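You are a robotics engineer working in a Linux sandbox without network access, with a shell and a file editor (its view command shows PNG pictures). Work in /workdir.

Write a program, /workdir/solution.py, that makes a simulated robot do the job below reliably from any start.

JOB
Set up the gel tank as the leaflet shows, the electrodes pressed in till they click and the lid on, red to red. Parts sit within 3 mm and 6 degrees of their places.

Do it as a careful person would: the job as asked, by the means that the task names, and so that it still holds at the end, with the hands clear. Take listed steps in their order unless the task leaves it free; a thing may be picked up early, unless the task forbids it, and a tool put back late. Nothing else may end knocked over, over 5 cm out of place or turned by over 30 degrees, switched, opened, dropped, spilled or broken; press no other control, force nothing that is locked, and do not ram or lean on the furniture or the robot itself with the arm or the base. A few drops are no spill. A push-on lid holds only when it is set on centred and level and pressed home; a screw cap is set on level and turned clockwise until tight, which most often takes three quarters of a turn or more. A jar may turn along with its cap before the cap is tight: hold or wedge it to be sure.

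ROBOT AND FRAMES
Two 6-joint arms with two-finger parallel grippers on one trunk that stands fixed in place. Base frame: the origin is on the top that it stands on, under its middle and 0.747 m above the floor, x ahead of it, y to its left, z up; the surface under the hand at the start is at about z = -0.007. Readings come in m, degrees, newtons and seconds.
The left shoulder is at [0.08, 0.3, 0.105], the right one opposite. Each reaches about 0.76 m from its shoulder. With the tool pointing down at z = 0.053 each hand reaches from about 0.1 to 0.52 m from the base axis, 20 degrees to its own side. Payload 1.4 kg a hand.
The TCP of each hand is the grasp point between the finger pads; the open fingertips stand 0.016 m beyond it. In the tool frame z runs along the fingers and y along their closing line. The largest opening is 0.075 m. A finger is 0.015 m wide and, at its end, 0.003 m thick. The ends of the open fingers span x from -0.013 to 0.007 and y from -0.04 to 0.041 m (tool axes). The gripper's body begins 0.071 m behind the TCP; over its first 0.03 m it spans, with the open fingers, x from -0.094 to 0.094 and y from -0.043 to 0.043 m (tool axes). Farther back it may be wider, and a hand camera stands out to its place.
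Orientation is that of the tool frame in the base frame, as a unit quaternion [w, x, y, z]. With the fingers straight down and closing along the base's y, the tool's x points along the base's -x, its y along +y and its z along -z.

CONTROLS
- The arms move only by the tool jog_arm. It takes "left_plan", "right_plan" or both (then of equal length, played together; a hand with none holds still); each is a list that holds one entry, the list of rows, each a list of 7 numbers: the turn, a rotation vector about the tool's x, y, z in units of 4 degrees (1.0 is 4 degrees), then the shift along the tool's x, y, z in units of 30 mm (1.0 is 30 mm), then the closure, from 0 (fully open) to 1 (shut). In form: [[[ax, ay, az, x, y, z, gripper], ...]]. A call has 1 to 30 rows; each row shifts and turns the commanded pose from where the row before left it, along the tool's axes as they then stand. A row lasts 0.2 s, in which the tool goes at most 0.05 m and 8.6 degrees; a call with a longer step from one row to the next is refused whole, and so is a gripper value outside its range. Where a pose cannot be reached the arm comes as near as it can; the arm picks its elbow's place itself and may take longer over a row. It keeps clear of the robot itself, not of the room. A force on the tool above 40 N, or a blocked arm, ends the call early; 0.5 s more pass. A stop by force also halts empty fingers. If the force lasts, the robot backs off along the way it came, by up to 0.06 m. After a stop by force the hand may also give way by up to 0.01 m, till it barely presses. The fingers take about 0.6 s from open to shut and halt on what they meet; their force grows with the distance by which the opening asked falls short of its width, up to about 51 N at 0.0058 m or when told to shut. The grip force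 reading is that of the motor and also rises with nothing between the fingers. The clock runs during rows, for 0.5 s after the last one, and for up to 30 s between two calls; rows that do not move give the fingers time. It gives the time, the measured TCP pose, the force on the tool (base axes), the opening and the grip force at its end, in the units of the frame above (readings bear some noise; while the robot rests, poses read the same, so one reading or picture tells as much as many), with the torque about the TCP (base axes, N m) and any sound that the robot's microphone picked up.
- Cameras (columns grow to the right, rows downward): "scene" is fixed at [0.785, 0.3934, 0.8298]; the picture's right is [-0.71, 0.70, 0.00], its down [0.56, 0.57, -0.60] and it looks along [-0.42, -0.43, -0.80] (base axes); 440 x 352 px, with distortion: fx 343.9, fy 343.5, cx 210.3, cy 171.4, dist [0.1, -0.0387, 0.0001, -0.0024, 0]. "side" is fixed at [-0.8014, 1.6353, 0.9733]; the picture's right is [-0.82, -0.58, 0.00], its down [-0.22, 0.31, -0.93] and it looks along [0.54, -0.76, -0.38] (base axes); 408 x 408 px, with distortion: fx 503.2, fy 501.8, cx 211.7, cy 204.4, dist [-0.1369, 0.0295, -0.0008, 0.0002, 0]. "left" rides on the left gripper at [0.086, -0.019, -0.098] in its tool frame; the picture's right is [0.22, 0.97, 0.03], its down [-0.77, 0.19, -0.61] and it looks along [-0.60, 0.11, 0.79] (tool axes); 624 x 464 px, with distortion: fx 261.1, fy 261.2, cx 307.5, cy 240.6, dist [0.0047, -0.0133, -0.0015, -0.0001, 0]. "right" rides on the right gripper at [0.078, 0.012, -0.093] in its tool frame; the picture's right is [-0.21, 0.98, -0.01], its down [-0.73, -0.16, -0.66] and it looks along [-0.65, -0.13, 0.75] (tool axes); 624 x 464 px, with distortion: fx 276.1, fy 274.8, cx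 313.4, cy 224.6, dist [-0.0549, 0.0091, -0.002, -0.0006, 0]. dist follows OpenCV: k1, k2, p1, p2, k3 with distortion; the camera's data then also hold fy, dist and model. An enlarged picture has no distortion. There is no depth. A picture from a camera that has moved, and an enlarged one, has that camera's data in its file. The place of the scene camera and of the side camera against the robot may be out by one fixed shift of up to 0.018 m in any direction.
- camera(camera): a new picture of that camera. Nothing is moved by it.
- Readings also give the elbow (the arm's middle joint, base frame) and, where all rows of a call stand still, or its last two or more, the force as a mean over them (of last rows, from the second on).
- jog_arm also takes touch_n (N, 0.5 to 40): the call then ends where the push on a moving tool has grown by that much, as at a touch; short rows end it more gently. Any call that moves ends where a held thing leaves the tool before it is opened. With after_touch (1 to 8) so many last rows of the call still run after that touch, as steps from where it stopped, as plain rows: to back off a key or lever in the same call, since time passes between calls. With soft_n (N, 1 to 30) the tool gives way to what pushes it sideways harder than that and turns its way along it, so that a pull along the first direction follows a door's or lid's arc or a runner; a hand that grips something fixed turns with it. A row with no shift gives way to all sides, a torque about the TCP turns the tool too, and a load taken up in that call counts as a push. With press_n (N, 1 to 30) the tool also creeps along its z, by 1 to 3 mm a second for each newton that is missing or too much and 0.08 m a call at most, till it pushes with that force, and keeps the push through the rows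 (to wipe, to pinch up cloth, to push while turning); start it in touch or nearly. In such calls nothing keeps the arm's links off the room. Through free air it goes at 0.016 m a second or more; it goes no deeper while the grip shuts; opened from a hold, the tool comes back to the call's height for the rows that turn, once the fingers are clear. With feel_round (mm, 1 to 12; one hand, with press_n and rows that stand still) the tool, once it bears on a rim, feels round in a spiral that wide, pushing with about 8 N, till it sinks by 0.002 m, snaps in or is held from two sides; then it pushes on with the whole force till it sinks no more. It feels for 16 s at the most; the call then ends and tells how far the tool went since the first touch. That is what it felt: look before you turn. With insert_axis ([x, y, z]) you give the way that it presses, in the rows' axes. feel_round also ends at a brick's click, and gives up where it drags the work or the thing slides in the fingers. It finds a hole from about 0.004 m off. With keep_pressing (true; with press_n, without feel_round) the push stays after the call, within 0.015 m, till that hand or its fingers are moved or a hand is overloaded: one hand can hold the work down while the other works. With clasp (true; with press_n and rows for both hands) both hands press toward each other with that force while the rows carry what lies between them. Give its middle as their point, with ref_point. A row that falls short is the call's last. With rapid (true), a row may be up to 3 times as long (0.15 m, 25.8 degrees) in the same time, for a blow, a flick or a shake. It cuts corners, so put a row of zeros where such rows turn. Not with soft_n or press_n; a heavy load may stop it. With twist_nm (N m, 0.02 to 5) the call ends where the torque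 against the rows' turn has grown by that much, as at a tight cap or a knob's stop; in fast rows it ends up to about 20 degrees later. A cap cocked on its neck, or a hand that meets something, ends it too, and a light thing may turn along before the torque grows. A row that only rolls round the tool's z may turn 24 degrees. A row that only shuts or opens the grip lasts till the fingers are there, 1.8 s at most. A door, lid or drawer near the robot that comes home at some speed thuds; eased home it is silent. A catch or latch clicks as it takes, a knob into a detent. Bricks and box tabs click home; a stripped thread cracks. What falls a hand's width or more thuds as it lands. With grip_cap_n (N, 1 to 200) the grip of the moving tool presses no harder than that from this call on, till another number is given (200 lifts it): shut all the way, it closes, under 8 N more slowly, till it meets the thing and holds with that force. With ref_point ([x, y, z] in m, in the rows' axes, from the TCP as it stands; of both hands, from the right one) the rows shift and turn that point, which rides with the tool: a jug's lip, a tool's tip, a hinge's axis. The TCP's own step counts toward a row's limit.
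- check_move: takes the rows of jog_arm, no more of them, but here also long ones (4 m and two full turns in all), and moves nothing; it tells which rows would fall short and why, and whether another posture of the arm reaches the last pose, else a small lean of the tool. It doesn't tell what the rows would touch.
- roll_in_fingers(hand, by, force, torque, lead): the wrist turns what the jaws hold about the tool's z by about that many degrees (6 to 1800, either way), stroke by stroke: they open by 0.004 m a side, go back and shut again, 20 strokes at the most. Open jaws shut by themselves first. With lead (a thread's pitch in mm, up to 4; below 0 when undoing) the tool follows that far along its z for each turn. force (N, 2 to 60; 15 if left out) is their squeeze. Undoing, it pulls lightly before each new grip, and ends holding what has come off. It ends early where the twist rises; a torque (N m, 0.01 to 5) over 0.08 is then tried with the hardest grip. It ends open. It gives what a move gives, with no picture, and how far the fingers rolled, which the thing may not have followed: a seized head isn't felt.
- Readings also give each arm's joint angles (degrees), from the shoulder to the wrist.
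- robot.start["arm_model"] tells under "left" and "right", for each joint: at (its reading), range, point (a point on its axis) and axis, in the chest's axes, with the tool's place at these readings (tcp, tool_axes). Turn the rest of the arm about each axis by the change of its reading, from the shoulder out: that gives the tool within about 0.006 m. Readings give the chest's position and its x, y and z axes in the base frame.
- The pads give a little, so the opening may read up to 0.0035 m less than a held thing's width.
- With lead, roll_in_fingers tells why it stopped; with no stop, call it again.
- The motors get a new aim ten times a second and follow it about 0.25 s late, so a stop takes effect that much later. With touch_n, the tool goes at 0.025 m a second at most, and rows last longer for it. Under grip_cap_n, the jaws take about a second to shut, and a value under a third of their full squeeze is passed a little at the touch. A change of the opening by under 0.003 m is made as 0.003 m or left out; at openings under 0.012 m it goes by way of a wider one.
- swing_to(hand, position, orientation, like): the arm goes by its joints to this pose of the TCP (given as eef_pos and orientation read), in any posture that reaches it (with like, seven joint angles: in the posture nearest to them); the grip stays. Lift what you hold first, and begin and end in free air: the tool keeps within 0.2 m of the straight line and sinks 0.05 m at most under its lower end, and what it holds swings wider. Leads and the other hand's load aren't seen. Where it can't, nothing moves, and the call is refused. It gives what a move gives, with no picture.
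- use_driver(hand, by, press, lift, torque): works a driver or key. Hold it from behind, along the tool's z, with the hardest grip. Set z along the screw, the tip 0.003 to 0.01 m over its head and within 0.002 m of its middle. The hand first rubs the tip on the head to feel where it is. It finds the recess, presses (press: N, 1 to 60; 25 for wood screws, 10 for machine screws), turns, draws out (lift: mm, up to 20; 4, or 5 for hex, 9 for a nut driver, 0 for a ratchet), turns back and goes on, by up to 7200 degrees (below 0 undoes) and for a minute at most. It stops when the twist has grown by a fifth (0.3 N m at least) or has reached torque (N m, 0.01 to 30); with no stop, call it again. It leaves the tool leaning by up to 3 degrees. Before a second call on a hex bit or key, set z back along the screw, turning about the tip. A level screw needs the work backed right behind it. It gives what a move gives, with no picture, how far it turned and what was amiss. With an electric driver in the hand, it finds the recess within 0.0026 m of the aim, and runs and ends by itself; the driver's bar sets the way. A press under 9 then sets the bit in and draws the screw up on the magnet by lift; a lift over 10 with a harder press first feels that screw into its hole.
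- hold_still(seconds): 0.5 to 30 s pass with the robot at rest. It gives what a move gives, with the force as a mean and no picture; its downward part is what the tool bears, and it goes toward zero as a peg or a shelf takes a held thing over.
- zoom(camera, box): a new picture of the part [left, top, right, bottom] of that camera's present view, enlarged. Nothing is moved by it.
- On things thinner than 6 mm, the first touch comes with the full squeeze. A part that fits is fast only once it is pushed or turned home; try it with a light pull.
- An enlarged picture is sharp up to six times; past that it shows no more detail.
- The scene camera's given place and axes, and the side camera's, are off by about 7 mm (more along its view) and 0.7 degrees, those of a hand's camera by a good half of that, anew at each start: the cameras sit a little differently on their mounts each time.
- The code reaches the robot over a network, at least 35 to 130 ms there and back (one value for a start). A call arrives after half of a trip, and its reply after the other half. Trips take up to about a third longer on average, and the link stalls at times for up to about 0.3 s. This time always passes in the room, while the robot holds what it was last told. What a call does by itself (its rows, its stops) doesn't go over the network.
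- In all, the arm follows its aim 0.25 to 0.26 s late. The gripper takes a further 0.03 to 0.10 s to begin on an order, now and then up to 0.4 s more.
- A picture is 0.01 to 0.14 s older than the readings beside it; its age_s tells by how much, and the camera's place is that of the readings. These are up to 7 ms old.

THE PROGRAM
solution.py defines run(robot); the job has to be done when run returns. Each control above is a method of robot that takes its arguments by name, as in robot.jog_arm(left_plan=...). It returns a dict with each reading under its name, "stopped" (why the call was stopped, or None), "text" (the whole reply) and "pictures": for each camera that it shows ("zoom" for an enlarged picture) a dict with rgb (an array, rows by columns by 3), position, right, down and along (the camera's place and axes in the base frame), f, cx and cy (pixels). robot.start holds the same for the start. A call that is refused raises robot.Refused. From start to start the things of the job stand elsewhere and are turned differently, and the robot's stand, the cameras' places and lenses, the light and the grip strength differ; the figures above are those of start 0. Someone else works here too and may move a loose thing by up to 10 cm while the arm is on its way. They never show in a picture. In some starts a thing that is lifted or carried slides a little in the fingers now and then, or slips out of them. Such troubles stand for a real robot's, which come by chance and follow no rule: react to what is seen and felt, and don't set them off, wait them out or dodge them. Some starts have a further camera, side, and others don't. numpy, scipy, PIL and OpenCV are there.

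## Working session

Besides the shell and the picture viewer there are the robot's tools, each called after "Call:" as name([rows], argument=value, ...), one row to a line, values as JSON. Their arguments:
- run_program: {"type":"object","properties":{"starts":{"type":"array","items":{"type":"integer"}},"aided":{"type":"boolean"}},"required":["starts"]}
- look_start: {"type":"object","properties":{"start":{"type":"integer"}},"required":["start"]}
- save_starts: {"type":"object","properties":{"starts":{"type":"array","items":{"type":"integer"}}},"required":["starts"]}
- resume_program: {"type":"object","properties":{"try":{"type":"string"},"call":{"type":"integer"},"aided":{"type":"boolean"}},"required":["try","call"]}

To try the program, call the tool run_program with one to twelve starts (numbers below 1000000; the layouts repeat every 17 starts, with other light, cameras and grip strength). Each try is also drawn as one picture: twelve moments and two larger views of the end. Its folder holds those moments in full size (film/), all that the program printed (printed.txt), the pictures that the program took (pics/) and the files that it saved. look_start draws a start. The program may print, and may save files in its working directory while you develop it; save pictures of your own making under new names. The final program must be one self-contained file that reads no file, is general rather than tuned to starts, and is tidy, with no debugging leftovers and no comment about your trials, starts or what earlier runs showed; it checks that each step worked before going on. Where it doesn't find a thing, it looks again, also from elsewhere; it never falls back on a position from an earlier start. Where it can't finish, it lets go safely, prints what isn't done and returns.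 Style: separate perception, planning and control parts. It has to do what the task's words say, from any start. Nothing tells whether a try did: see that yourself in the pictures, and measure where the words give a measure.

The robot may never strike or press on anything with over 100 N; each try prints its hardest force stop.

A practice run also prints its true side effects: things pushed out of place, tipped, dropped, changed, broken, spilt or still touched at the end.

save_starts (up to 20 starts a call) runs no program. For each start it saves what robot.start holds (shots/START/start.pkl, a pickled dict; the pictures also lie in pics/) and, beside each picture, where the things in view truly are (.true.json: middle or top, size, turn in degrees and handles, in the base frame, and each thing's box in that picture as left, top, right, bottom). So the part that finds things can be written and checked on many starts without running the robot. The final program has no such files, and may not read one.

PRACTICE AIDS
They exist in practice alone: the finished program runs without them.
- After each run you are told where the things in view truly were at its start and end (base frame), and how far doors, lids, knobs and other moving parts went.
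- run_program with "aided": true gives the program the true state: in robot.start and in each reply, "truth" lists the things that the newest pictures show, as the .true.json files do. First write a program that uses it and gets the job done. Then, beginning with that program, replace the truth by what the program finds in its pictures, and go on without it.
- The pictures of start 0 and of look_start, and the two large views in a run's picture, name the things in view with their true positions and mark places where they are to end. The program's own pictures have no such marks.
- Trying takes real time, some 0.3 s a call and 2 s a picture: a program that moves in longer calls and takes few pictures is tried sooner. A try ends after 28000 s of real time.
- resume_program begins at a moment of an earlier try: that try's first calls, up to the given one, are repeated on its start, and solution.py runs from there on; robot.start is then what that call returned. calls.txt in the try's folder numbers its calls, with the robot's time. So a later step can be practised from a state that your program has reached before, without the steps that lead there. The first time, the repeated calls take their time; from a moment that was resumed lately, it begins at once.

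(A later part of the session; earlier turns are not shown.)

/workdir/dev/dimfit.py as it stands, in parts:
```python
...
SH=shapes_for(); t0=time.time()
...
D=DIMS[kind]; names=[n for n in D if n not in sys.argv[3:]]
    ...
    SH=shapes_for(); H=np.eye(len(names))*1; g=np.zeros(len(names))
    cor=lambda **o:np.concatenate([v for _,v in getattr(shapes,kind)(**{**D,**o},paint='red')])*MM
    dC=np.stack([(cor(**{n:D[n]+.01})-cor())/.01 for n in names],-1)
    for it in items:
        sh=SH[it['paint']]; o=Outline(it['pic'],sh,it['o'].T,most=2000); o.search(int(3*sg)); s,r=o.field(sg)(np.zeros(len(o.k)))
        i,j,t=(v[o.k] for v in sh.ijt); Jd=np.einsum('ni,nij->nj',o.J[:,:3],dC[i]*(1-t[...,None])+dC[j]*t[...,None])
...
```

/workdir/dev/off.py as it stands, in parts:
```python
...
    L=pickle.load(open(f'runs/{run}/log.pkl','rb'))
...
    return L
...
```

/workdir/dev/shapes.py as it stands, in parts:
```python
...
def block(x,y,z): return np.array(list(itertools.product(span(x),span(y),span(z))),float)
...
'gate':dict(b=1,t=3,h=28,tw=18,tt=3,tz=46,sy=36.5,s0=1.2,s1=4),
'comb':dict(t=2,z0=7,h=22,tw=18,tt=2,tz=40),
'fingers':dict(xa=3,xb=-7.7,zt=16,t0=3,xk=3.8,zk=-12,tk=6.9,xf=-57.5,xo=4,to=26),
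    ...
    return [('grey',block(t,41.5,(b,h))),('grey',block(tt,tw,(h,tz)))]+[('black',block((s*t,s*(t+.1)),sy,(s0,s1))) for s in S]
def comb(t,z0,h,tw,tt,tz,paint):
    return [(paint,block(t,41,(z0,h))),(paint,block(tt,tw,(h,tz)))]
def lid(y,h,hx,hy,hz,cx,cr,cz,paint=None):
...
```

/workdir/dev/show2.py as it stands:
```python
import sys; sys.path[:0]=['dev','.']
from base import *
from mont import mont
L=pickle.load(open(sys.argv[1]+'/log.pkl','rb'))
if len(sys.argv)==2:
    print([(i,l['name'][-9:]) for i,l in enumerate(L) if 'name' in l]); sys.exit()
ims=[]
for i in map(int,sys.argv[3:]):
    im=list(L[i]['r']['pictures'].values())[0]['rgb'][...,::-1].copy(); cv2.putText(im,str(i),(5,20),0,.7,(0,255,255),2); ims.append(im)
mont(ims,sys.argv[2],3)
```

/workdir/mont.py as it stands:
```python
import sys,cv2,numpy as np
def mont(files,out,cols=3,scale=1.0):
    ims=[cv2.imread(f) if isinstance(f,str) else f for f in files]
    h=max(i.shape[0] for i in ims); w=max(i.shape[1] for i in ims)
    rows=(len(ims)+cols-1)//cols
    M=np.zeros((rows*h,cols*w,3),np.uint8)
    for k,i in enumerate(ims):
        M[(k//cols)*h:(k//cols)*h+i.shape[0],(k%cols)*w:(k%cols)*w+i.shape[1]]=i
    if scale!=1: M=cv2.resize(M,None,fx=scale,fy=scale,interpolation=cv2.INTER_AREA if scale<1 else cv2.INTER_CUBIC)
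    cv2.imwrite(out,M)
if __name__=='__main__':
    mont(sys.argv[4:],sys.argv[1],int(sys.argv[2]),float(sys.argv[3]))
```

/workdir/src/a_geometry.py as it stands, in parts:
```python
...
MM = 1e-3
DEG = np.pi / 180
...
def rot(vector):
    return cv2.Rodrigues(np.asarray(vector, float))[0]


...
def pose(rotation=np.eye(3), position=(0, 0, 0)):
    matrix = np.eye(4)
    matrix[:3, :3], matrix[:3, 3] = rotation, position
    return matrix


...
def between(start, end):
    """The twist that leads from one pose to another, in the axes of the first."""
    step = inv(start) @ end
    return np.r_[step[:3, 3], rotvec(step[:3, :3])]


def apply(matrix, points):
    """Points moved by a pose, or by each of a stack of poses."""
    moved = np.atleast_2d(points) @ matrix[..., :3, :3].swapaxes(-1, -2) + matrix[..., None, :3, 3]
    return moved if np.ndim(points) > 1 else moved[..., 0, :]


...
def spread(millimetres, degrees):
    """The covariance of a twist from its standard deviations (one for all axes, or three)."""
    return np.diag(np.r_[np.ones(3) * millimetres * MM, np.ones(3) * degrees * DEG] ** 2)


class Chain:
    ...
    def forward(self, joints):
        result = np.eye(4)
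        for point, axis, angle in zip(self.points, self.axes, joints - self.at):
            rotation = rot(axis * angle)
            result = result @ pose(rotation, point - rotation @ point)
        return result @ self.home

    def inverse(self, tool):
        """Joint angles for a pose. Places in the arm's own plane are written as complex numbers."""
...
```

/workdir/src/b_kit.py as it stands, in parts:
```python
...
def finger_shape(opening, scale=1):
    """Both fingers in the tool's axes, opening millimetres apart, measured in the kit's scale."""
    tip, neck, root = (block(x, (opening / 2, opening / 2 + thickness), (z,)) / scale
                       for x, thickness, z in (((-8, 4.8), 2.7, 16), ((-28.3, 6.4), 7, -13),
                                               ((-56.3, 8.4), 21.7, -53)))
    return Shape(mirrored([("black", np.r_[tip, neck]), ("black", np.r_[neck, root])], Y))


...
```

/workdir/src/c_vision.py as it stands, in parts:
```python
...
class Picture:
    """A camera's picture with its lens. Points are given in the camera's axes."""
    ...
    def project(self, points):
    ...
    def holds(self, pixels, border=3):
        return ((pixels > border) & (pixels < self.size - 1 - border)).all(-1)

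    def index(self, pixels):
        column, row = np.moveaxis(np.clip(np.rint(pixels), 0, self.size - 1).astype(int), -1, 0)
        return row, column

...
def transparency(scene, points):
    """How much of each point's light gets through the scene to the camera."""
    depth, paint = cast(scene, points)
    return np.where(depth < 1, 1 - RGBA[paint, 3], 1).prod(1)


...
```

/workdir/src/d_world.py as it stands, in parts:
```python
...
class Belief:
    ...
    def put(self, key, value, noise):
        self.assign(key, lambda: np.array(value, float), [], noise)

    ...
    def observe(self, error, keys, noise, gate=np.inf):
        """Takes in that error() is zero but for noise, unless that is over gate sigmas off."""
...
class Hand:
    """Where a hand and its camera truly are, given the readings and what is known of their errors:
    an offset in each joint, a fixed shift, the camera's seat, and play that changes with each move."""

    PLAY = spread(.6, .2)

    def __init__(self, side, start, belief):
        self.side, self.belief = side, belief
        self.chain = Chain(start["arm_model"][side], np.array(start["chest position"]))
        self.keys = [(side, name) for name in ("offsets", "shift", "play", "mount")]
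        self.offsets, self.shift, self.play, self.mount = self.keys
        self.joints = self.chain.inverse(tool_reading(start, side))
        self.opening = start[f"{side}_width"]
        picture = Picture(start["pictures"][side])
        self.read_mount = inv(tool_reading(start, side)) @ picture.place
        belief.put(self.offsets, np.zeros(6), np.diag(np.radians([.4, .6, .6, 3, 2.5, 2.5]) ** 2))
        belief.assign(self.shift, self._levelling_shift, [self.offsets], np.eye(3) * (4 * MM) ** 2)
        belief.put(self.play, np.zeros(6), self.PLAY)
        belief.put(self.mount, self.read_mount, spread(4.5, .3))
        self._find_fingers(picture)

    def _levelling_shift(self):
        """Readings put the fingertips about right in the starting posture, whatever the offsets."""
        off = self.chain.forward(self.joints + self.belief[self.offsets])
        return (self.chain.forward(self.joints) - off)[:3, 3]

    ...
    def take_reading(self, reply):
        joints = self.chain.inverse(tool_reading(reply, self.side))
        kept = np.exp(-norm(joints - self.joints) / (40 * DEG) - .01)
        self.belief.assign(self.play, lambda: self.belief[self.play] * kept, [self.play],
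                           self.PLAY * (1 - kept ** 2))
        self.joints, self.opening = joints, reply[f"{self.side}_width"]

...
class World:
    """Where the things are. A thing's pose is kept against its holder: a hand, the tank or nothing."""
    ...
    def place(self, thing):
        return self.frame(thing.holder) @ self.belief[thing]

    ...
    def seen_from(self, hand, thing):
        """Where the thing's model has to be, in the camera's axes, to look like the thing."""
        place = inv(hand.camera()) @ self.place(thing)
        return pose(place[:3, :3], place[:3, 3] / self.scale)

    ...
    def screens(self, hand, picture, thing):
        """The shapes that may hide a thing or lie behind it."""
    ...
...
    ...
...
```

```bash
        tool[:3, 3] /= self.scale
        low, high = self.box(hand, picture, thing)
        boxes = [(other, self.box(hand, picture, other)) for other in self.known() if other is not thing]
        return [(hand.fingers(self.scale), tool), (PALM, tool)] + [
            (other.shape, self.seen_from(hand, other))
            for other, box in boxes if (box[0] < high).all() and (box[1] > low).all()]

    def take_in(self, hand, thing, fit, gate=6):
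        noise = inv(fit.information) * 2 + spread(.15, .12)
        return self.belief.observe(lambda: between(fit.place, self.seen_from(hand, thing)) - fit.pull,
                                   {"scale", *hand.keys, *self.keys(thing)}, noise, gate)

    def convincing(self, thing, fit):
        least = .34 if thing is self.tank else .4
        return fit is not None and fit.quality > least + 3 / fit.extent

    def track(self, hand, picture, thing):
        """Looks for a thing about where it should be, and tells whether it is there."""
        if not picture.holds(picture.project(apply(self.seen_from(hand, thing), thing.shape.corners))).any():
            return False
        guess, doubt = self.expect(hand, thing)
        fit = fit_shape(picture, thing.shape, guess, doubt + spread(.3, .2), self.screens(hand, picture, thing))
        if not (self.convincing(thing, fit) and self.take_in(hand, thing, fit)):
            return False
        thing.sightings += 1
        return True

    def suppose(self, thing, place):
        """Starts the belief about a thing anew: it rests on the table somewhere near this pose."""
        loose = spread((50, 50, .3), (.15, .15, 20)) if thing is self.tank else spread((50, 50, 4), (2, 2, 20))
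        axes = block_diag(place[:3, :3], place[:3, :3])
        level = self.table
        thing.holder = None
        self.belief.assign(thing, lambda: shift((self.table - level) * Z) @ place, ["table"],
                           axes.T @ loose @ axes)

    def is_vacant(self, thing, places):
        """For each pose on the table, whether the thing would stand clear of all others there."""
        shape = thing.shape
        middle = (shape.low + shape.high) / 2 * [1, 1, .8]
        probes = apply(places, (middle + np.outer(np.linspace(-.8, .8, 9), shape.high * Y)) * self.scale)
        vacant = np.ones(len(places), bool)
        for other in self.known():
            if other is not thing:
                inside = apply(inv(self.place(other)), probes) / self.scale
                vacant &= ~((inside > other.shape.low - 2 * MM)
                            & (inside < other.shape.high + 2 * MM)).all(-1).any(-1)
        return vacant

    def detect(self, hand, picture, thing):
        """Looks for a thing anywhere on the table in this picture, and tells whether it was found."""
        self.forget(thing)
        camera = hand.camera()
        camera[:3, 3] /= self.scale
        places = poses_on_lines(picture, thing.shape, camera, shift(self.table / self.scale * Z))
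        true_places = places.copy()
        true_places[:, :3, 3] *= self.scale
        fits = []
        for guess in likely_places(picture, thing, inv(camera) @ places[self.is_vacant(thing, true_places)], 5):
            place = camera @ guess
            place[:3, 3] *= self.scale
            self.suppose(thing, place)
            ray = unit(guess[:3, 3] @ guess[:3, :3])
            aim = block_diag((np.eye(3) - np.outer(ray, ray)) / (4 * MM) ** 2, np.eye(3) / (4 * DEG) ** 2)
            doubt = inv(inv(self.expect(hand, thing)[1]) + aim)
            fit = fit_shape(picture, thing.shape, guess, doubt, self.screens(hand, picture, thing))
            if self.convincing(thing, fit) and colour_match(picture, thing, fit.place) > .35:
                fits.append((fit, place))
        if fits:
            fit, place = max(fits, key=lambda entry: entry[0].quality - 3 / entry[0].extent)
            self.suppose(thing, place)
            thing.sightings = int(self.take_in(hand, thing, fit, gate=4.5))
        return bool(thing.sightings)
EOF
cat > dev/off.py <<'EOF'
import sys,glob,pickle,time,json; sys.path[:0]=['dev','.']
for f in sorted(glob.glob('src/*.py')): exec(compile(open(f).read(),f,'exec'))
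np.set_printoptions(suppress=True,linewidth=200)
from mont import mont
def load(run):
    L=pickle.load(open(f'runs/{run}/log.pkl','rb'))
    for _,_,r in L:
        for p in r.get('pictures',{}).values(): p['rgb']=cv2.imdecode(p['rgb'],1)
    return L
NAMES={'gel tank':'tank','gel tray':'tray','gel tank lid':'lid','casting gate':'gate','red electrode':'red electrode','black electrode':'black electrode',**{f'{c} gel comb':f'{c} comb' for c in('blue','green','orange')}}
def truths(replies):
    out={}
    for r in replies:
        new={}
        for t in r.get('truth') or []:
            if t['name'] in NAMES: new.setdefault(NAMES[t['name']],[]).append(t)
        for k,v in new.items():
            if len(v)>=len(out.get(k,[])): out[k]=v
    return out
def error(W,th,TT):
    T=W.place(th); c=apply(T,(th.shape.high*Z)/2*W.scale); ts=TT.get('gate' if 'gate' in th.name else th.name)
    if not ts: return np.full(4,np.nan)
    t=min(ts,key=lambda t:norm(c-t['centre'])); m=180 if th.reversible else 360
    return np.r_[(c-t['centre'])*1e3,(np.degrees(bearing(T[:3,0]))-t['yaw']+m/2)%m-m/2]
def overlay(W,hand,P,z=1,things=None):
    im=cv2.resize(P.rgb[...,::-1],None,fx=z,fy=z,interpolation=cv2.INTER_CUBIC)
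    tool=inv(W.belief[hand.mount])
    for o in [Outline(P,th.shape,W.seen_from(hand,th),W.screens(hand,P,th)) for th in things or W.known()]+[Outline(P,hand.fingers(),tool,[])]:
        for u,a in zip(o.pixels,o.along):
            p=(u+.5)*z-.5; cv2.line(im,tuple(((p-a*1.)*16).astype(int)),tuple(((p+a*1.)*16).astype(int)),(255,0,255),1,cv2.LINE_AA,4)
    return im
EOF
cat > dev/t_survey.py <<'EOF'
exec(open('dev/off.py').read())
V='-v' in sys.argv
_c=World.convincing
def conv(s,th,fit):
    ok=_c(s,th,fit); Q.append((th.name,fit and round(fit.quality,2).item(),fit and int(fit.extent))); return ok
World.convincing=conv
for run in [a for a in sys.argv[1:] if a[0]!='-']:
    L=load(run); t0=time.time(); W=World(L[0][2]); TT=truths([l[2] for l in L]); H=W.hands['right']; ims=[]
    views=[(L[i-1][2],l[2]) for i,l in enumerate(L) if l[0]=='camera' and l[1]['camera']=='right']
    for k in [1,2,3,4,0,5,6,7]:
        H.take_reading(views[k][0]); P=Picture(views[k][1]['pictures']['right']); H.joints=H.chain.inverse(P.place@inv(H.read_mount)); out=[]
        for th in W.things.values():
            Q=[]; how='T'; ok=th.sightings and W.track(H,P,th)
            if not th.sightings: ok=W.detect(H,P,th); how='D'
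            q=max([x[1:] for x in Q if x[1]],default=None)
            if q: out.append(f"{th.name[:5]} {how if ok else how.lower()}{q[0]}/{q[1]}"+(' !%.0f'%norm(error(W,th,TT)[:2]) if ok and norm(error(W,th,TT)[:2])>12 else ''))
        if V: print(k,'; '.join(out))
        ims.append(overlay(W,H,P)[:300])
    mont(ims,f'tmp/s_{run[4:]}.png',3)
    print(run,'%.0fs'%(time.time()-t0),'scale %.3f/%.3f'%(W.scale,TT['lid'][0]['size'][0]/.22),'dq',np.degrees(W.belief[H.offsets]).round(1),'b',(W.belief[H.shift]*1e3).round(1))
    print('   ',' '.join(f"{th.name[:5]}{th.sightings}:"+','.join('%.0f'%v for v in error(W,th,TT)) for th in W.known()))
EOF
python3 dev/t_survey.py -v 009_start17 009_start20 009_start22
```

```text
1 tank D0.53/179; tray d0.25/214; lid D0.63/89; red e D0.62/135; black D0.94/6 !286; blue  d0.18/16; green D0.51/69; orang D0.63/54; first D0.61/17 !368; secon d0.57/10
2 tank T0.38/137; tray d0.26/102; lid T0.6/48; red e T0.59/94; black t0.04/8; blue  D0.48/53; green T0.52/38; orang T0.49/51; first t0.53/9; secon D0.54/46
3 tank T0.4/207; lid T0.59/61; black t0.09/38; blue  T0.57/39; green T0.71/49; orang T0.59/56; first t0.06/24; secon t0.44/22
4 tray D0.68/134; blue  T0.63/25; green T0.57/21; secon T0.62/36
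0 tray T0.46/141; lid t0.16/41; black t0.05/16; first t0.11/49; secon t0.43/83
5 tray t0.34/35
6 
7 tray T0.61/89; blue  t0.43/53; green t0.39/42; secon t0.38/26
009_start17 4s scale 0.934/0.936 dq [-0.   0.1 -0.2 -6.5 -0.5 -0.9] b [-28.1  -0.2   6. ]
    tank3:2,4,-2,0 tray3:1,1,3,0 lid3:3,3,1,1 red e2:2,5,-0,-0 black1:261,-96,-2,23 blue 3:4,2,-1,-0 green4:3,2,-1,-0 orang3:2,4,0,1 first1:129,348,-1,0 secon2:4,2,-1,-1
1 tank D0.58/170 !13; tray d0.28/223; red e D0.76/123 !15; black D0.77/127 !16; blue  d0.35/40; green d0.14/69; orang d0.73/33; first d0.6/14; secon d0.6/14
2 tank T0.45/129 !17; tray d0.35/100; lid d0.71/42; red e T0.71/93 !18; black T0.73/103 !17; blue  d0.24/42; green d0.42/56; orang D0.8/26 !481
3 tank T0.48/161 !20; blue  D0.48/43 !25; green d0.37/38; first D0.62/19 !200
4 tank T0.58/145 !19; blue  T0.58/55 !21; green d0.68/68; first t0.44/53; secon D0.7/32 !23
0 tray D0.72/147 !18; secon t0.74/78
5 tray T0.69/134 !21; secon T0.64/28 !22
6 tray T0.71/123 !22; blue  T0.54/35 !20; secon T0.54/67 !21
7 tank T0.52/186 !18; tray T0.68/16 !21; blue  T0.59/38 !21; green d0.37/43; first T0.45/80 !199; secon t0.34/24
009_start20 7s scale 0.999/1.000 dq [-0.2  0.2 -0.8  5.2  0.4 -2.6] b [ 12.4 -14.9  -3.8]
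    tank5:-5,-18,-3,-0 tray4:-1,-21,-1,1 red e2:-6,-17,1,-0 black2:-6,-16,1,-0 blue 4:-4,-20,-2,-0 orang1:-14,484,-8,7 first2:-147,135,5,32 secon3:-5,-21,-1,-1
1 tank D0.59/165; tray d0.81/8; lid D0.68/69; red e D0.69/88; black D0.74/122; blue  d0.56/29; green d0.42/67; orang d0.39/35; first D0.7/66 !26; secon d0.75/8
2 tank T0.45/121; lid T0.69/22; red e T0.61/57; black T0.72/82; blue  D0.5/18; green d0.44/44; orang d0.45/46; first T0.65/46; secon d0.68/6
3 tank T0.45/141; lid T0.78/76; red e T0.7/18; blue  t0.38/32; green d0.28/32; orang d0.25/25; first t0.49/14; secon D0.68/13 !244
4 tank T0.48/133; tray D0.53/113; lid T0.79/18; blue  T0.63/50; green d0.53/41; orang D0.52/50; first T0.62/45; secon t0.04/15
0 tray T0.52/127; lid T0.73/53; blue  t0.34/16; orang T0.69/11; first T0.65/77
5 tray T0.54/128; first t0.18/44; secon t0.02/24
6 tray T0.68/100; blue  T0.68/27; first T0.54/31; secon t0.28/5
7 tank T0.48/191; tray t0.42/100; blue  T0.58/31; green d0.44/35; orang T0.54/42; first t0.43/18
009_start22 6s scale 0.948/0.945 dq [ 0.1  0.2  0.1  4.9 -0.2  3.1] b [20.8 -0.9 -4.6]
    tank5:3,4,-7,-1 tray4:3,3,-7,-1 lid5:6,5,-5,0 red e3:3,6,-5,0 black2:4,7,-5,-1 blue 4:2,1,-7,-1 orang3:5,2,-7,-1 first5:3,0,-7,0 secon1:36,-241,-7,-62
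```

```bash
cd /workdir && python3 mont.py tmp/a.png 1 1 tmp/s_start20.png tmp/s_start22.png
```

```text
(no output)
```

View /workdir/tmp/a.png

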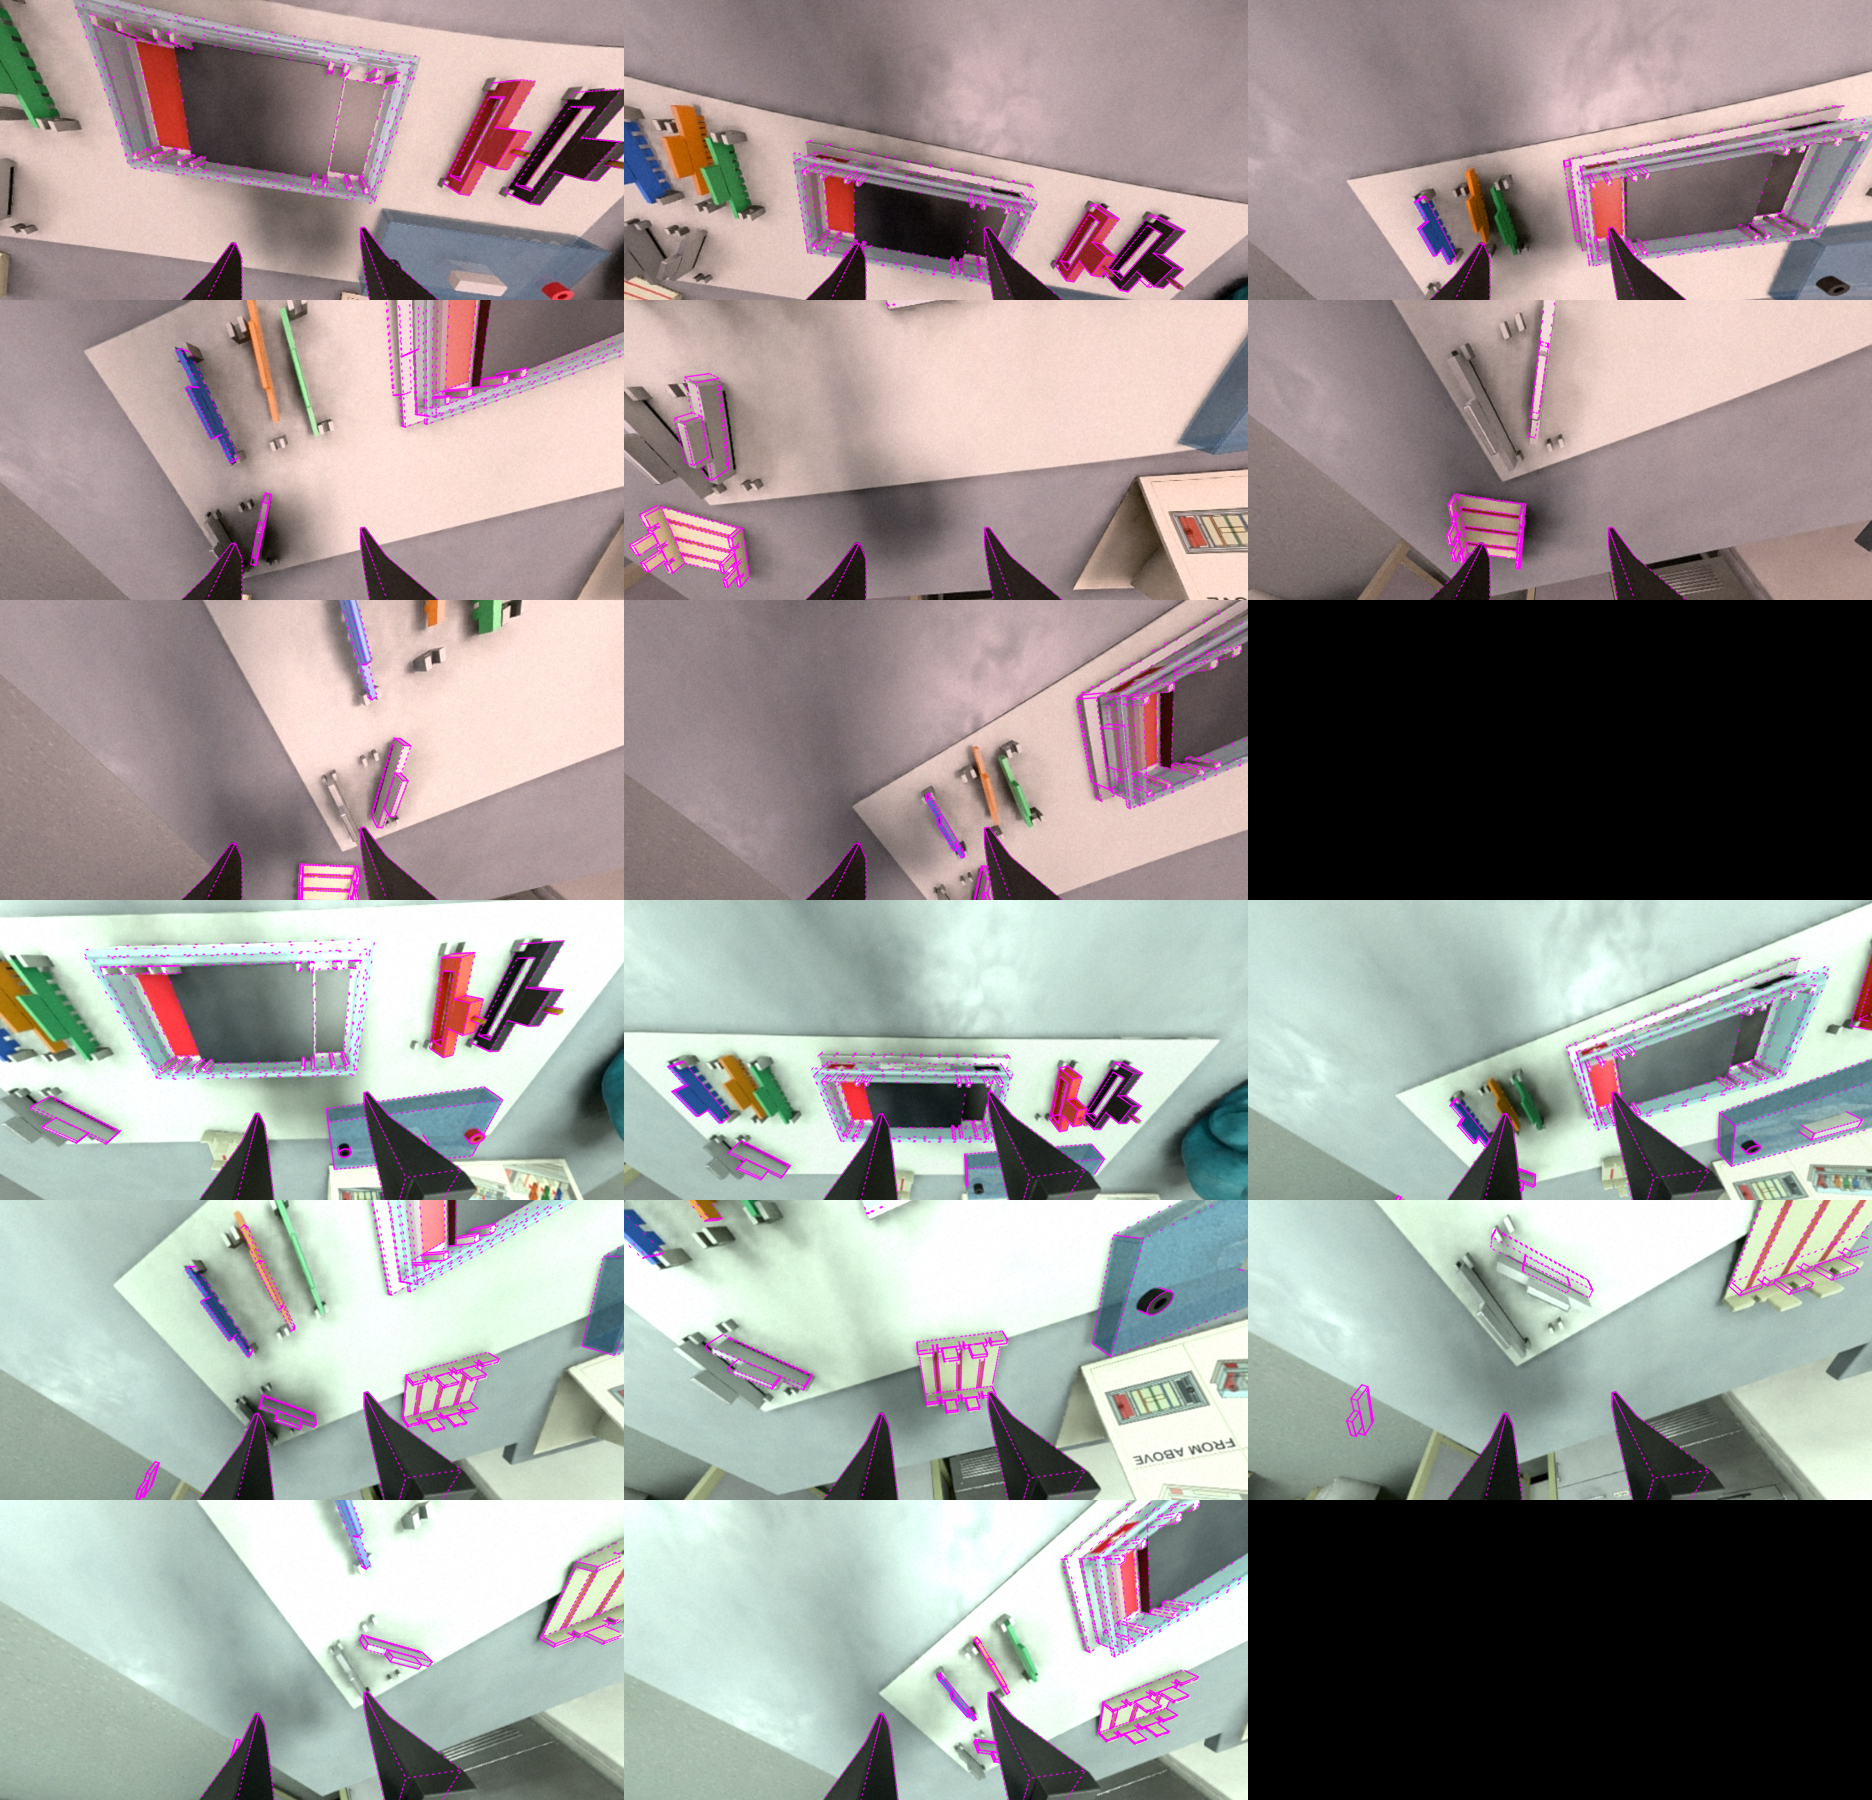

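```bash
cd /workdir && export OMP_NUM_THREADS=1 && python3 - <<'EOF'
import re
s=open('src/d_world.py').read()
s=s.replace('''        """Readings put the fingertips about right in the starting posture, whatever the offsets."""
        off = self.chain.forward(self.joints + self.belief[self.offsets])
        return (self.chain.forward(self.joints) - off)[:3, 3]''','''        """Readings put the fingertips about right in the rest posture, whatever the offsets."""
        off = self.chain.forward(self.REST + self.belief[self.offsets])
        return (self.chain.forward(self.REST) - off)[:3, 3]''').replace('''    PLAY = spread(.6, .2)
''','''    PLAY = spread(.6, .2)
    REST = np.radians([0, 25, 74, 81, 90, 0])
''').replace("np.eye(3) * (4 * MM) ** 2)\n        belief.put(self.play","np.eye(3) * (2.5 * MM) ** 2)\n        belief.put(self.play")
open('src/d_world.py','w').write(s)
EOF
cat > dev/t_col.py <<'EOF'
exec(open('dev/off.py').read())
# things initialised from truth; collect colours + qualities of true fits
def seed(W,TT):
    for th in W.things.values():
        ts=TT.get('gate' if 'gate' in th.name else th.name); t=ts[-1 if 'second' in th.name else 0]
        W.belief.put(th,pose(rot(Z*t['yaw']*DEG),np.r_[t['centre'][:2],t['centre'][2]-t['size'][2]/2]),spread(.5,(.2+t['tilt'],.2+t['tilt'],.4))); th.sightings=1
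_c=World.convincing
def conv(s,th,fit):
    if fit: Q.setdefault(th.name.split()[-1],[]).append((fit.quality,fit.extent))
    return _c(s,th,fit)
World.convincing=conv; Q={}
if __name__=='__main__':
  for s in range(17,26):
    L=load(f'009_start{s}'); W=World(L[0][2]); TT=truths([l[2] for l in L]); H=W.hands['right']; seed(W,TT); C={}
    views=[(L[i-1][2],l[2]) for i,l in enumerate(L) if l[0]=='camera' and l[1]['camera']=='right']
    for k in [1,2,3,4,0,6,7]:
        H.take_reading(views[k][0]); P=Picture(views[k][1]['pictures']['right']); H.joints=H.chain.inverse(P.place@inv(H.read_mount))
        if k==1:
            T=W.place(W.tank); W.detect(H,P,W.tank); W.belief.observe(lambda:between(T,W.place(W.tank)),[W.tank],spread(.4,.3))
        for th in W.things.values():
            if W.track(H,P,th):
                for c,pts in th.marks.items():
                    Yc=apply(W.seen_from(H,th),pts*MM); u=P.project(Yc); ok=P.holds(u)&(transparency(W.screens(H,P,th),Yc)>.9)
                    if ok.mean()>.6: C.setdefault(th.name[:5]+'/'+c,[]).append(np.median((P.hsv[P.index(u[ok])]+[60,0,0])%360-[60,0,0],axis=0))
    print(s,P.white.round(0),'b-pred',((W.belief[H.shift]-H._levelling_shift())*1e3).round(1),'dq',np.degrees(W.belief[H.offsets]).round(1),'s %.3f/%.3f'%(W.scale,TT['lid'][0]['size'][0]/.22))
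    print('   ',' '.join(f"{k}:{np.min(v,0)[0]:.0f}..{np.max(v,0)[0]:.0f},s{np.min(v,0)[1]:.2f}..{np.max(v,0)[1]:.2f}" if not k.endswith(('black','grey')) else f"{k}:s{np.max(v,0)[1]:.2f},v{np.max(v,0)[2]:.2f}" for k,v in sorted(C.items())))
  for k,v in Q.items():
    v=np.array(v); v=v[v[:,1]>25]; print(k,len(v),np.percentile(v[:,0],[2,10,25,50,90]).round(2),np.percentile(v[:,1],[10,50,90]).round(0))
EOF
python3 dev/t_col.py
```

```text
17 [171. 174. 158.] b-pred [-1.3 -2.1  1.9] dq [-0.1  0.3 -0.4 -6.1 -0.5 -0.9] s 0.929/0.936
    black/black:s0.42,v0.28 blue /blue:211..211,s0.59..0.59 first/grey:s0.06,v1.25 green/green:102..123,s0.48..0.77 lid/red:2..2,s0.69..0.78 lid/tinted:207..212,s0.15..0.31 orang/orange:17..24,s0.52..0.88 red e/red:8..8,s0.82..0.84 secon/grey:s0.05,v0.89 tank/red:-3..189,s0.09..0.75 tray/cream:36..47,s0.04..0.07 tray/red:9..13,s0.33..0.39
18 [244. 254. 232.] b-pred [-1.1  1.3  1.9] dq [-0.2 -0.2 -0.5  0.7 -0.7  0.8] s 0.953/0.955
    black/black:s0.37,v0.23 blue /blue:209..211,s0.41..0.70 first/grey:s0.08,v1.35 green/green:116..116,s0.52..0.52 lid/red:8..9,s0.75..0.75 lid/tinted:210..210,s0.28..0.28 orang/orange:24..24,s0.72..0.72 red e/red:-7..-4,s0.56..0.65 secon/grey:s0.04,v0.98 tank/red:-3..3,s0.31..0.74 tray/cream:16..266,s0.03..0.08 tray/red:8..14,s0.44..0.61
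19 [172. 169. 160.] b-pred [-0.7  0.4  2.4] dq [ 0.3  0.1 -0.6  1.9  0.4 -0.1] s 0.951/0.955
    black/black:s0.26,v0.39 blue /blue:211..216,s0.55..0.81 first/grey:s0.04,v1.28 green/green:128..128,s0.66..0.66 lid/red:0..0,s0.76..0.76 lid/tinted:212..212,s0.34..0.34 orang/orange:29..29,s0.91..0.91 red e/red:7..10,s0.53..0.75 secon/grey:s0.03,v1.07 tank/red:-3..-0,s0.13..0.72 tray/cream:53..57,s0.10..0.15 tray/red:4..13,s0.49..0.67
20 [160. 143. 144.] b-pred [-0.7  0.6  2.4] dq [ 0.1  0.1 -0.6  5.2  0.7 -2.2] s 0.992/1.000
    black/black:s0.36,v0.27 blue /blue:217..224,s0.41..0.74 first/grey:s0.06,v0.87 lid/red:-3..-2,s0.78..0.78 lid/tinted:209..209,s0.28..0.28 orang/orange:28..34,s0.56..0.91 red e/red:-6..-1,s0.55..0.63 secon/grey:s0.05,v1.02 tank/red:4..7,s0.18..0.77 tray/cream:77..90,s0.10..0.13 tray/red:9..16,s0.34..0.46
21 [170. 161. 160.] b-pred [-1.1  0.6  2.6] dq [ 0.5 -0.1 -0.5 -0.7  1.1 -1. ] s 0.980/0.986
    black/black:s0.38,v0.28 blue /blue:208..208,s0.73..0.73 first/grey:s0.03,v1.08 green/green:121..121,s0.59..0.59 lid/red:-1..-1,s0.74..0.76 lid/tinted:206..206,s0.33..0.33 orang/orange:22..23,s0.73..0.81 red e/red:-5..-4,s0.71..0.73 secon/grey:s0.04,v1.07 tank/red:3..6,s0.46..0.76 tray/cream:53..104,s0.07..0.17 tray/red:-2..50,s0.17..0.62
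22 [211. 237. 226.] b-pred [-1.4  0.6  3.2] dq [ 0.4 -0.  -1.   6.3 -0.1  3.1] s 0.940/0.945
    black/black:s0.07,v0.26 blue /blue:221..223,s0.46..0.60 first/grey:s0.04,v0.87 green/green:144..144,s0.57..0.57 lid/red:-1..-1,s0.68..0.68 lid/tinted:203..207,s0.17..0.28 orang/orange:26..35,s0.50..0.86 red e/red:6..7,s0.64..0.73 secon/grey:s0.02,v0.65 tank/red:-4..-3,s0.17..0.78 tray/cream:51..52,s0.12..0.13 tray/red:5..7,s0.46..0.50
23 [161. 183. 189.] b-pred [-1.6 -0.3  1. ] dq [ 1.1 -0.1 -0.4  1.8  3.8 -4. ] s 0.968/0.973
    black/black:s0.11,v0.18 blue /blue:211..215,s0.55..0.81 first/grey:s0.03,v1.03 green/green:137..137,s0.66..0.66 lid/red:13..13,s0.93..0.93 lid/tinted:209..209,s0.29..0.29 orang/orange:27..28,s0.87..0.87 red e/red:12..12,s0.62..0.74 secon/grey:s0.05,v0.90 tank/red:-3..-3,s0.57..0.69 tray/cream:49..66,s0.09..0.12 tray/red:15..18,s0.39..0.73
24 [152. 152. 150.] b-pred [-1.   0.6  1.6] dq [ 0.   0.1 -0.4  3.1 -0.1  2.4] s 0.966/0.968
    black/black:s0.30,v0.26 blue /blue:214..220,s0.47..0.77 first/grey:s0.08,v1.29 green/green:124..135,s0.46..0.70 lid/red:7..7,s0.85..0.85 lid/tinted:208..212,s0.27..0.32 orang/orange:21..28,s0.61..0.92 red e/red:-4..-3,s0.71..0.74 secon/grey:s0.05,v1.07 tank/red:-4..0,s0.40..0.74 tray/cream:53..60,s0.11..0.14 tray/red:7..14,s0.45..0.68
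25 [168. 171. 163.] b-pred [-0.3  0.3  2. ] dq [ 0.2 -0.3 -0.2  0.6  0.6  1.3] s 0.956/0.959
    black/black:s0.24,v0.29 blue /blue:209..217,s0.47..0.80 first/grey:s0.02,v0.94 lid/red:3..4,s0.74..0.80 lid/tinted:207..211,s0.30..0.36 orang/orange:20..24,s0.62..0.87 red e/red:-3..-1,s0.70..0.75 secon/grey:s0.03,v1.16 tank/red:-11..2,s0.11..0.78 tray/cream:51..64,s0.10..0.15 tray/red:15..64,s0.16..0.69
tank 78 [0.08 0.31 0.45 0.53 0.6 ] [ 60. 166. 187.]
tray 53 [0.39 0.47 0.56 0.64 0.72] [ 37. 117. 163.]
lid 26 [0.35 0.58 0.64 0.66 0.76] [ 40.  65. 103.]
electrode 36 [0.58 0.62 0.68 0.71 0.78] [ 64. 100. 126.]
comb 102 [0.3  0.32 0.41 0.49 0.64] [31. 46. 58.]
gate 86 [0.3  0.44 0.52 0.62 0.8 ] [28. 41. 79.]
```

```bash
cd /workdir && export OMP_NUM_THREADS=1 && python3 - <<'EOF'
s=open('src/b_kit.py').read()
s=s.replace('''(((-8, 4.8), 2.7, 16), ((-28.3, 6.4), 7, -13),
                                               ((-56.3, 8.4), 21.7, -53)))''','''(((-7.3, 5.5), 2.7, 14.5), ((-27.6, 7.1), 7, -15.2),
                                               ((-55.2, 9.1), 21.7, -55)))''')
open('src/b_kit.py','w').write(s)
EOF
python3 dev/show2.py runs/005_start0 tmp/a.png 46 68 90 61 83 105 24 39 114
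```

```text
(no output)
```

View /workdir/tmp/a.png

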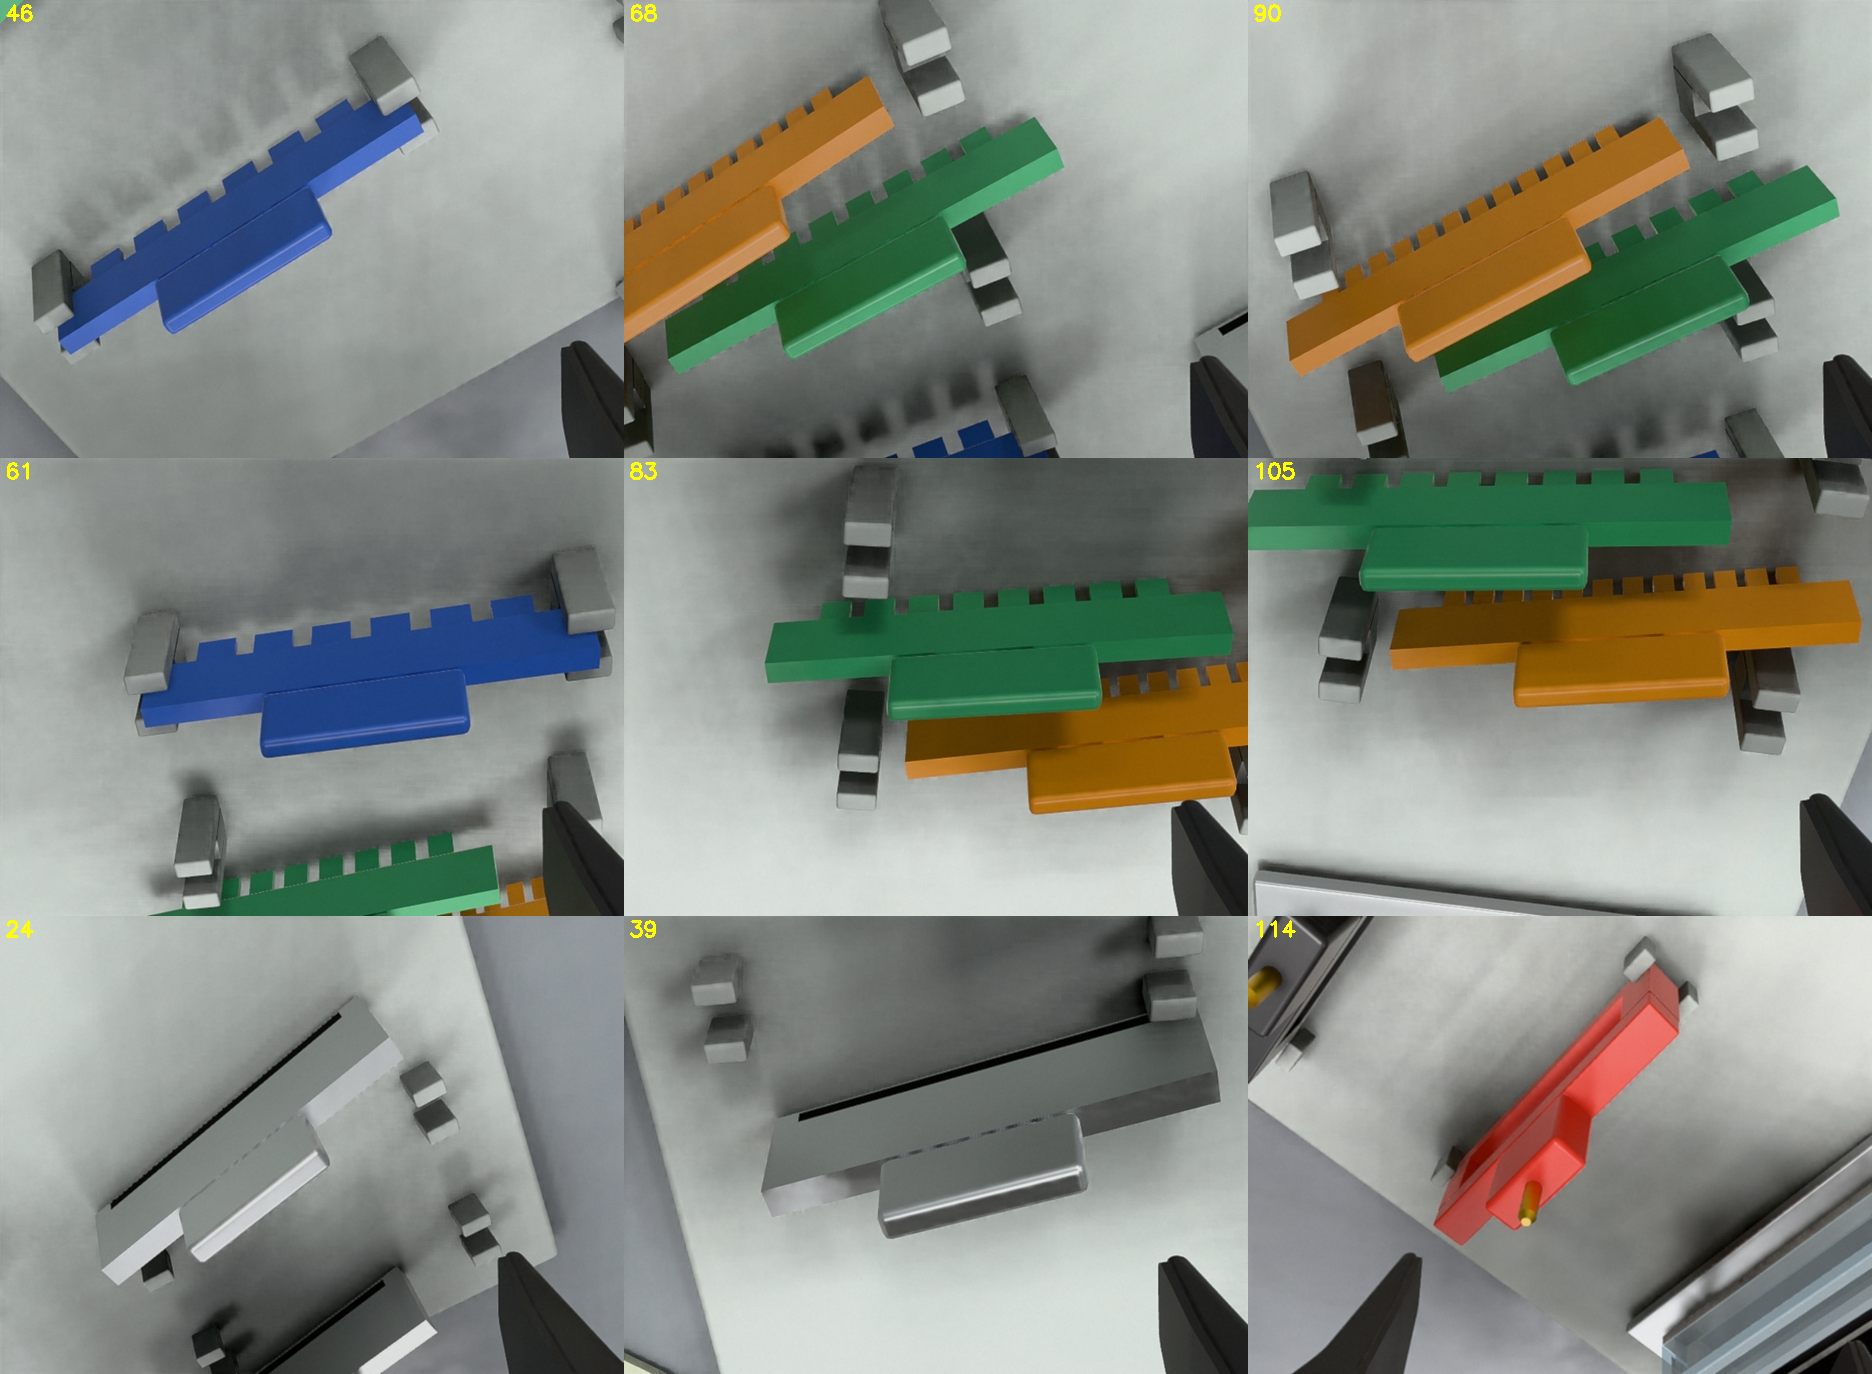

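```bash
cd /workdir && export OMP_NUM_THREADS=1 && python3 - <<'EOF'
s=open('dev/shapes.py').read()
s=s.replace("'comb':dict(t=2,z0=7,h=22,tw=18,tt=2,tz=40)","'comb':dict(t=2,z0=7,h=22,tw=18,tt=2,tz=40,dt=1.5,sp=33,du=6.6,zb=0)")
s=s.replace('''def comb(t,z0,h,tw,tt,tz,paint):
    return [''','''def comb(t,z0,h,tw,tt,tz,dt,sp,du,zb,paint):
    n=dict(blue=6,green=8,orange=12)[paint]; p=2*sp/n
    return [(paint,block(dt,(-sp+p*(i+.5-du/20),-sp+p*(i+.5+du/20)),(zb,z0))) for i in range(n)]+[''')
open('dev/shapes.py','w').write(s)
s=open('dev/dimfit.py').read()
s=s.replace("""    cor=lambda **o:np.concatenate([v for _,v in getattr(shapes,kind)(**{**D,**o},paint='red')])*MM
    dC=np.stack([(cor(**{n:D[n]+.01})-cor())/.01 for n in names],-1)
    for it in items:
""","""    cor=lambda p,**o:np.concatenate([v for _,v in getattr(shapes,kind)(**{**D,**o},paint=p)])*MM
    dCs={p:np.stack([(cor(p,**{n:D[n]+.01})-cor(p))/.01 for n in names],-1) for p in SH}
    for it in items:
        dC=dCs[it['paint']]
""")
open('dev/dimfit.py','w').write(s)
EOF
python3 dev/dimfit.py comb 0.42 tz | tail -1;  python3 dev/dimfit.py comb 0.5 tz | tail -1
```

```text
t=2.03(0.01) z0=8.87(0.11) h=24.03(0.06) tw=17.57(0.02) tt=1.82(0.01) dt=0.82(0.02) sp=34.00(0.02) du=6.57(0.02) zb=-0.28(0.14) 35 0.6389853422840462
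t=2.03(0.01) z0=9.10(0.10) h=24.11(0.05) tw=17.59(0.02) tt=1.84(0.01) dt=0.81(0.02) sp=34.02(0.02) du=6.58(0.02) zb=-0.01(0.12) 34 0.6514358807211756
```

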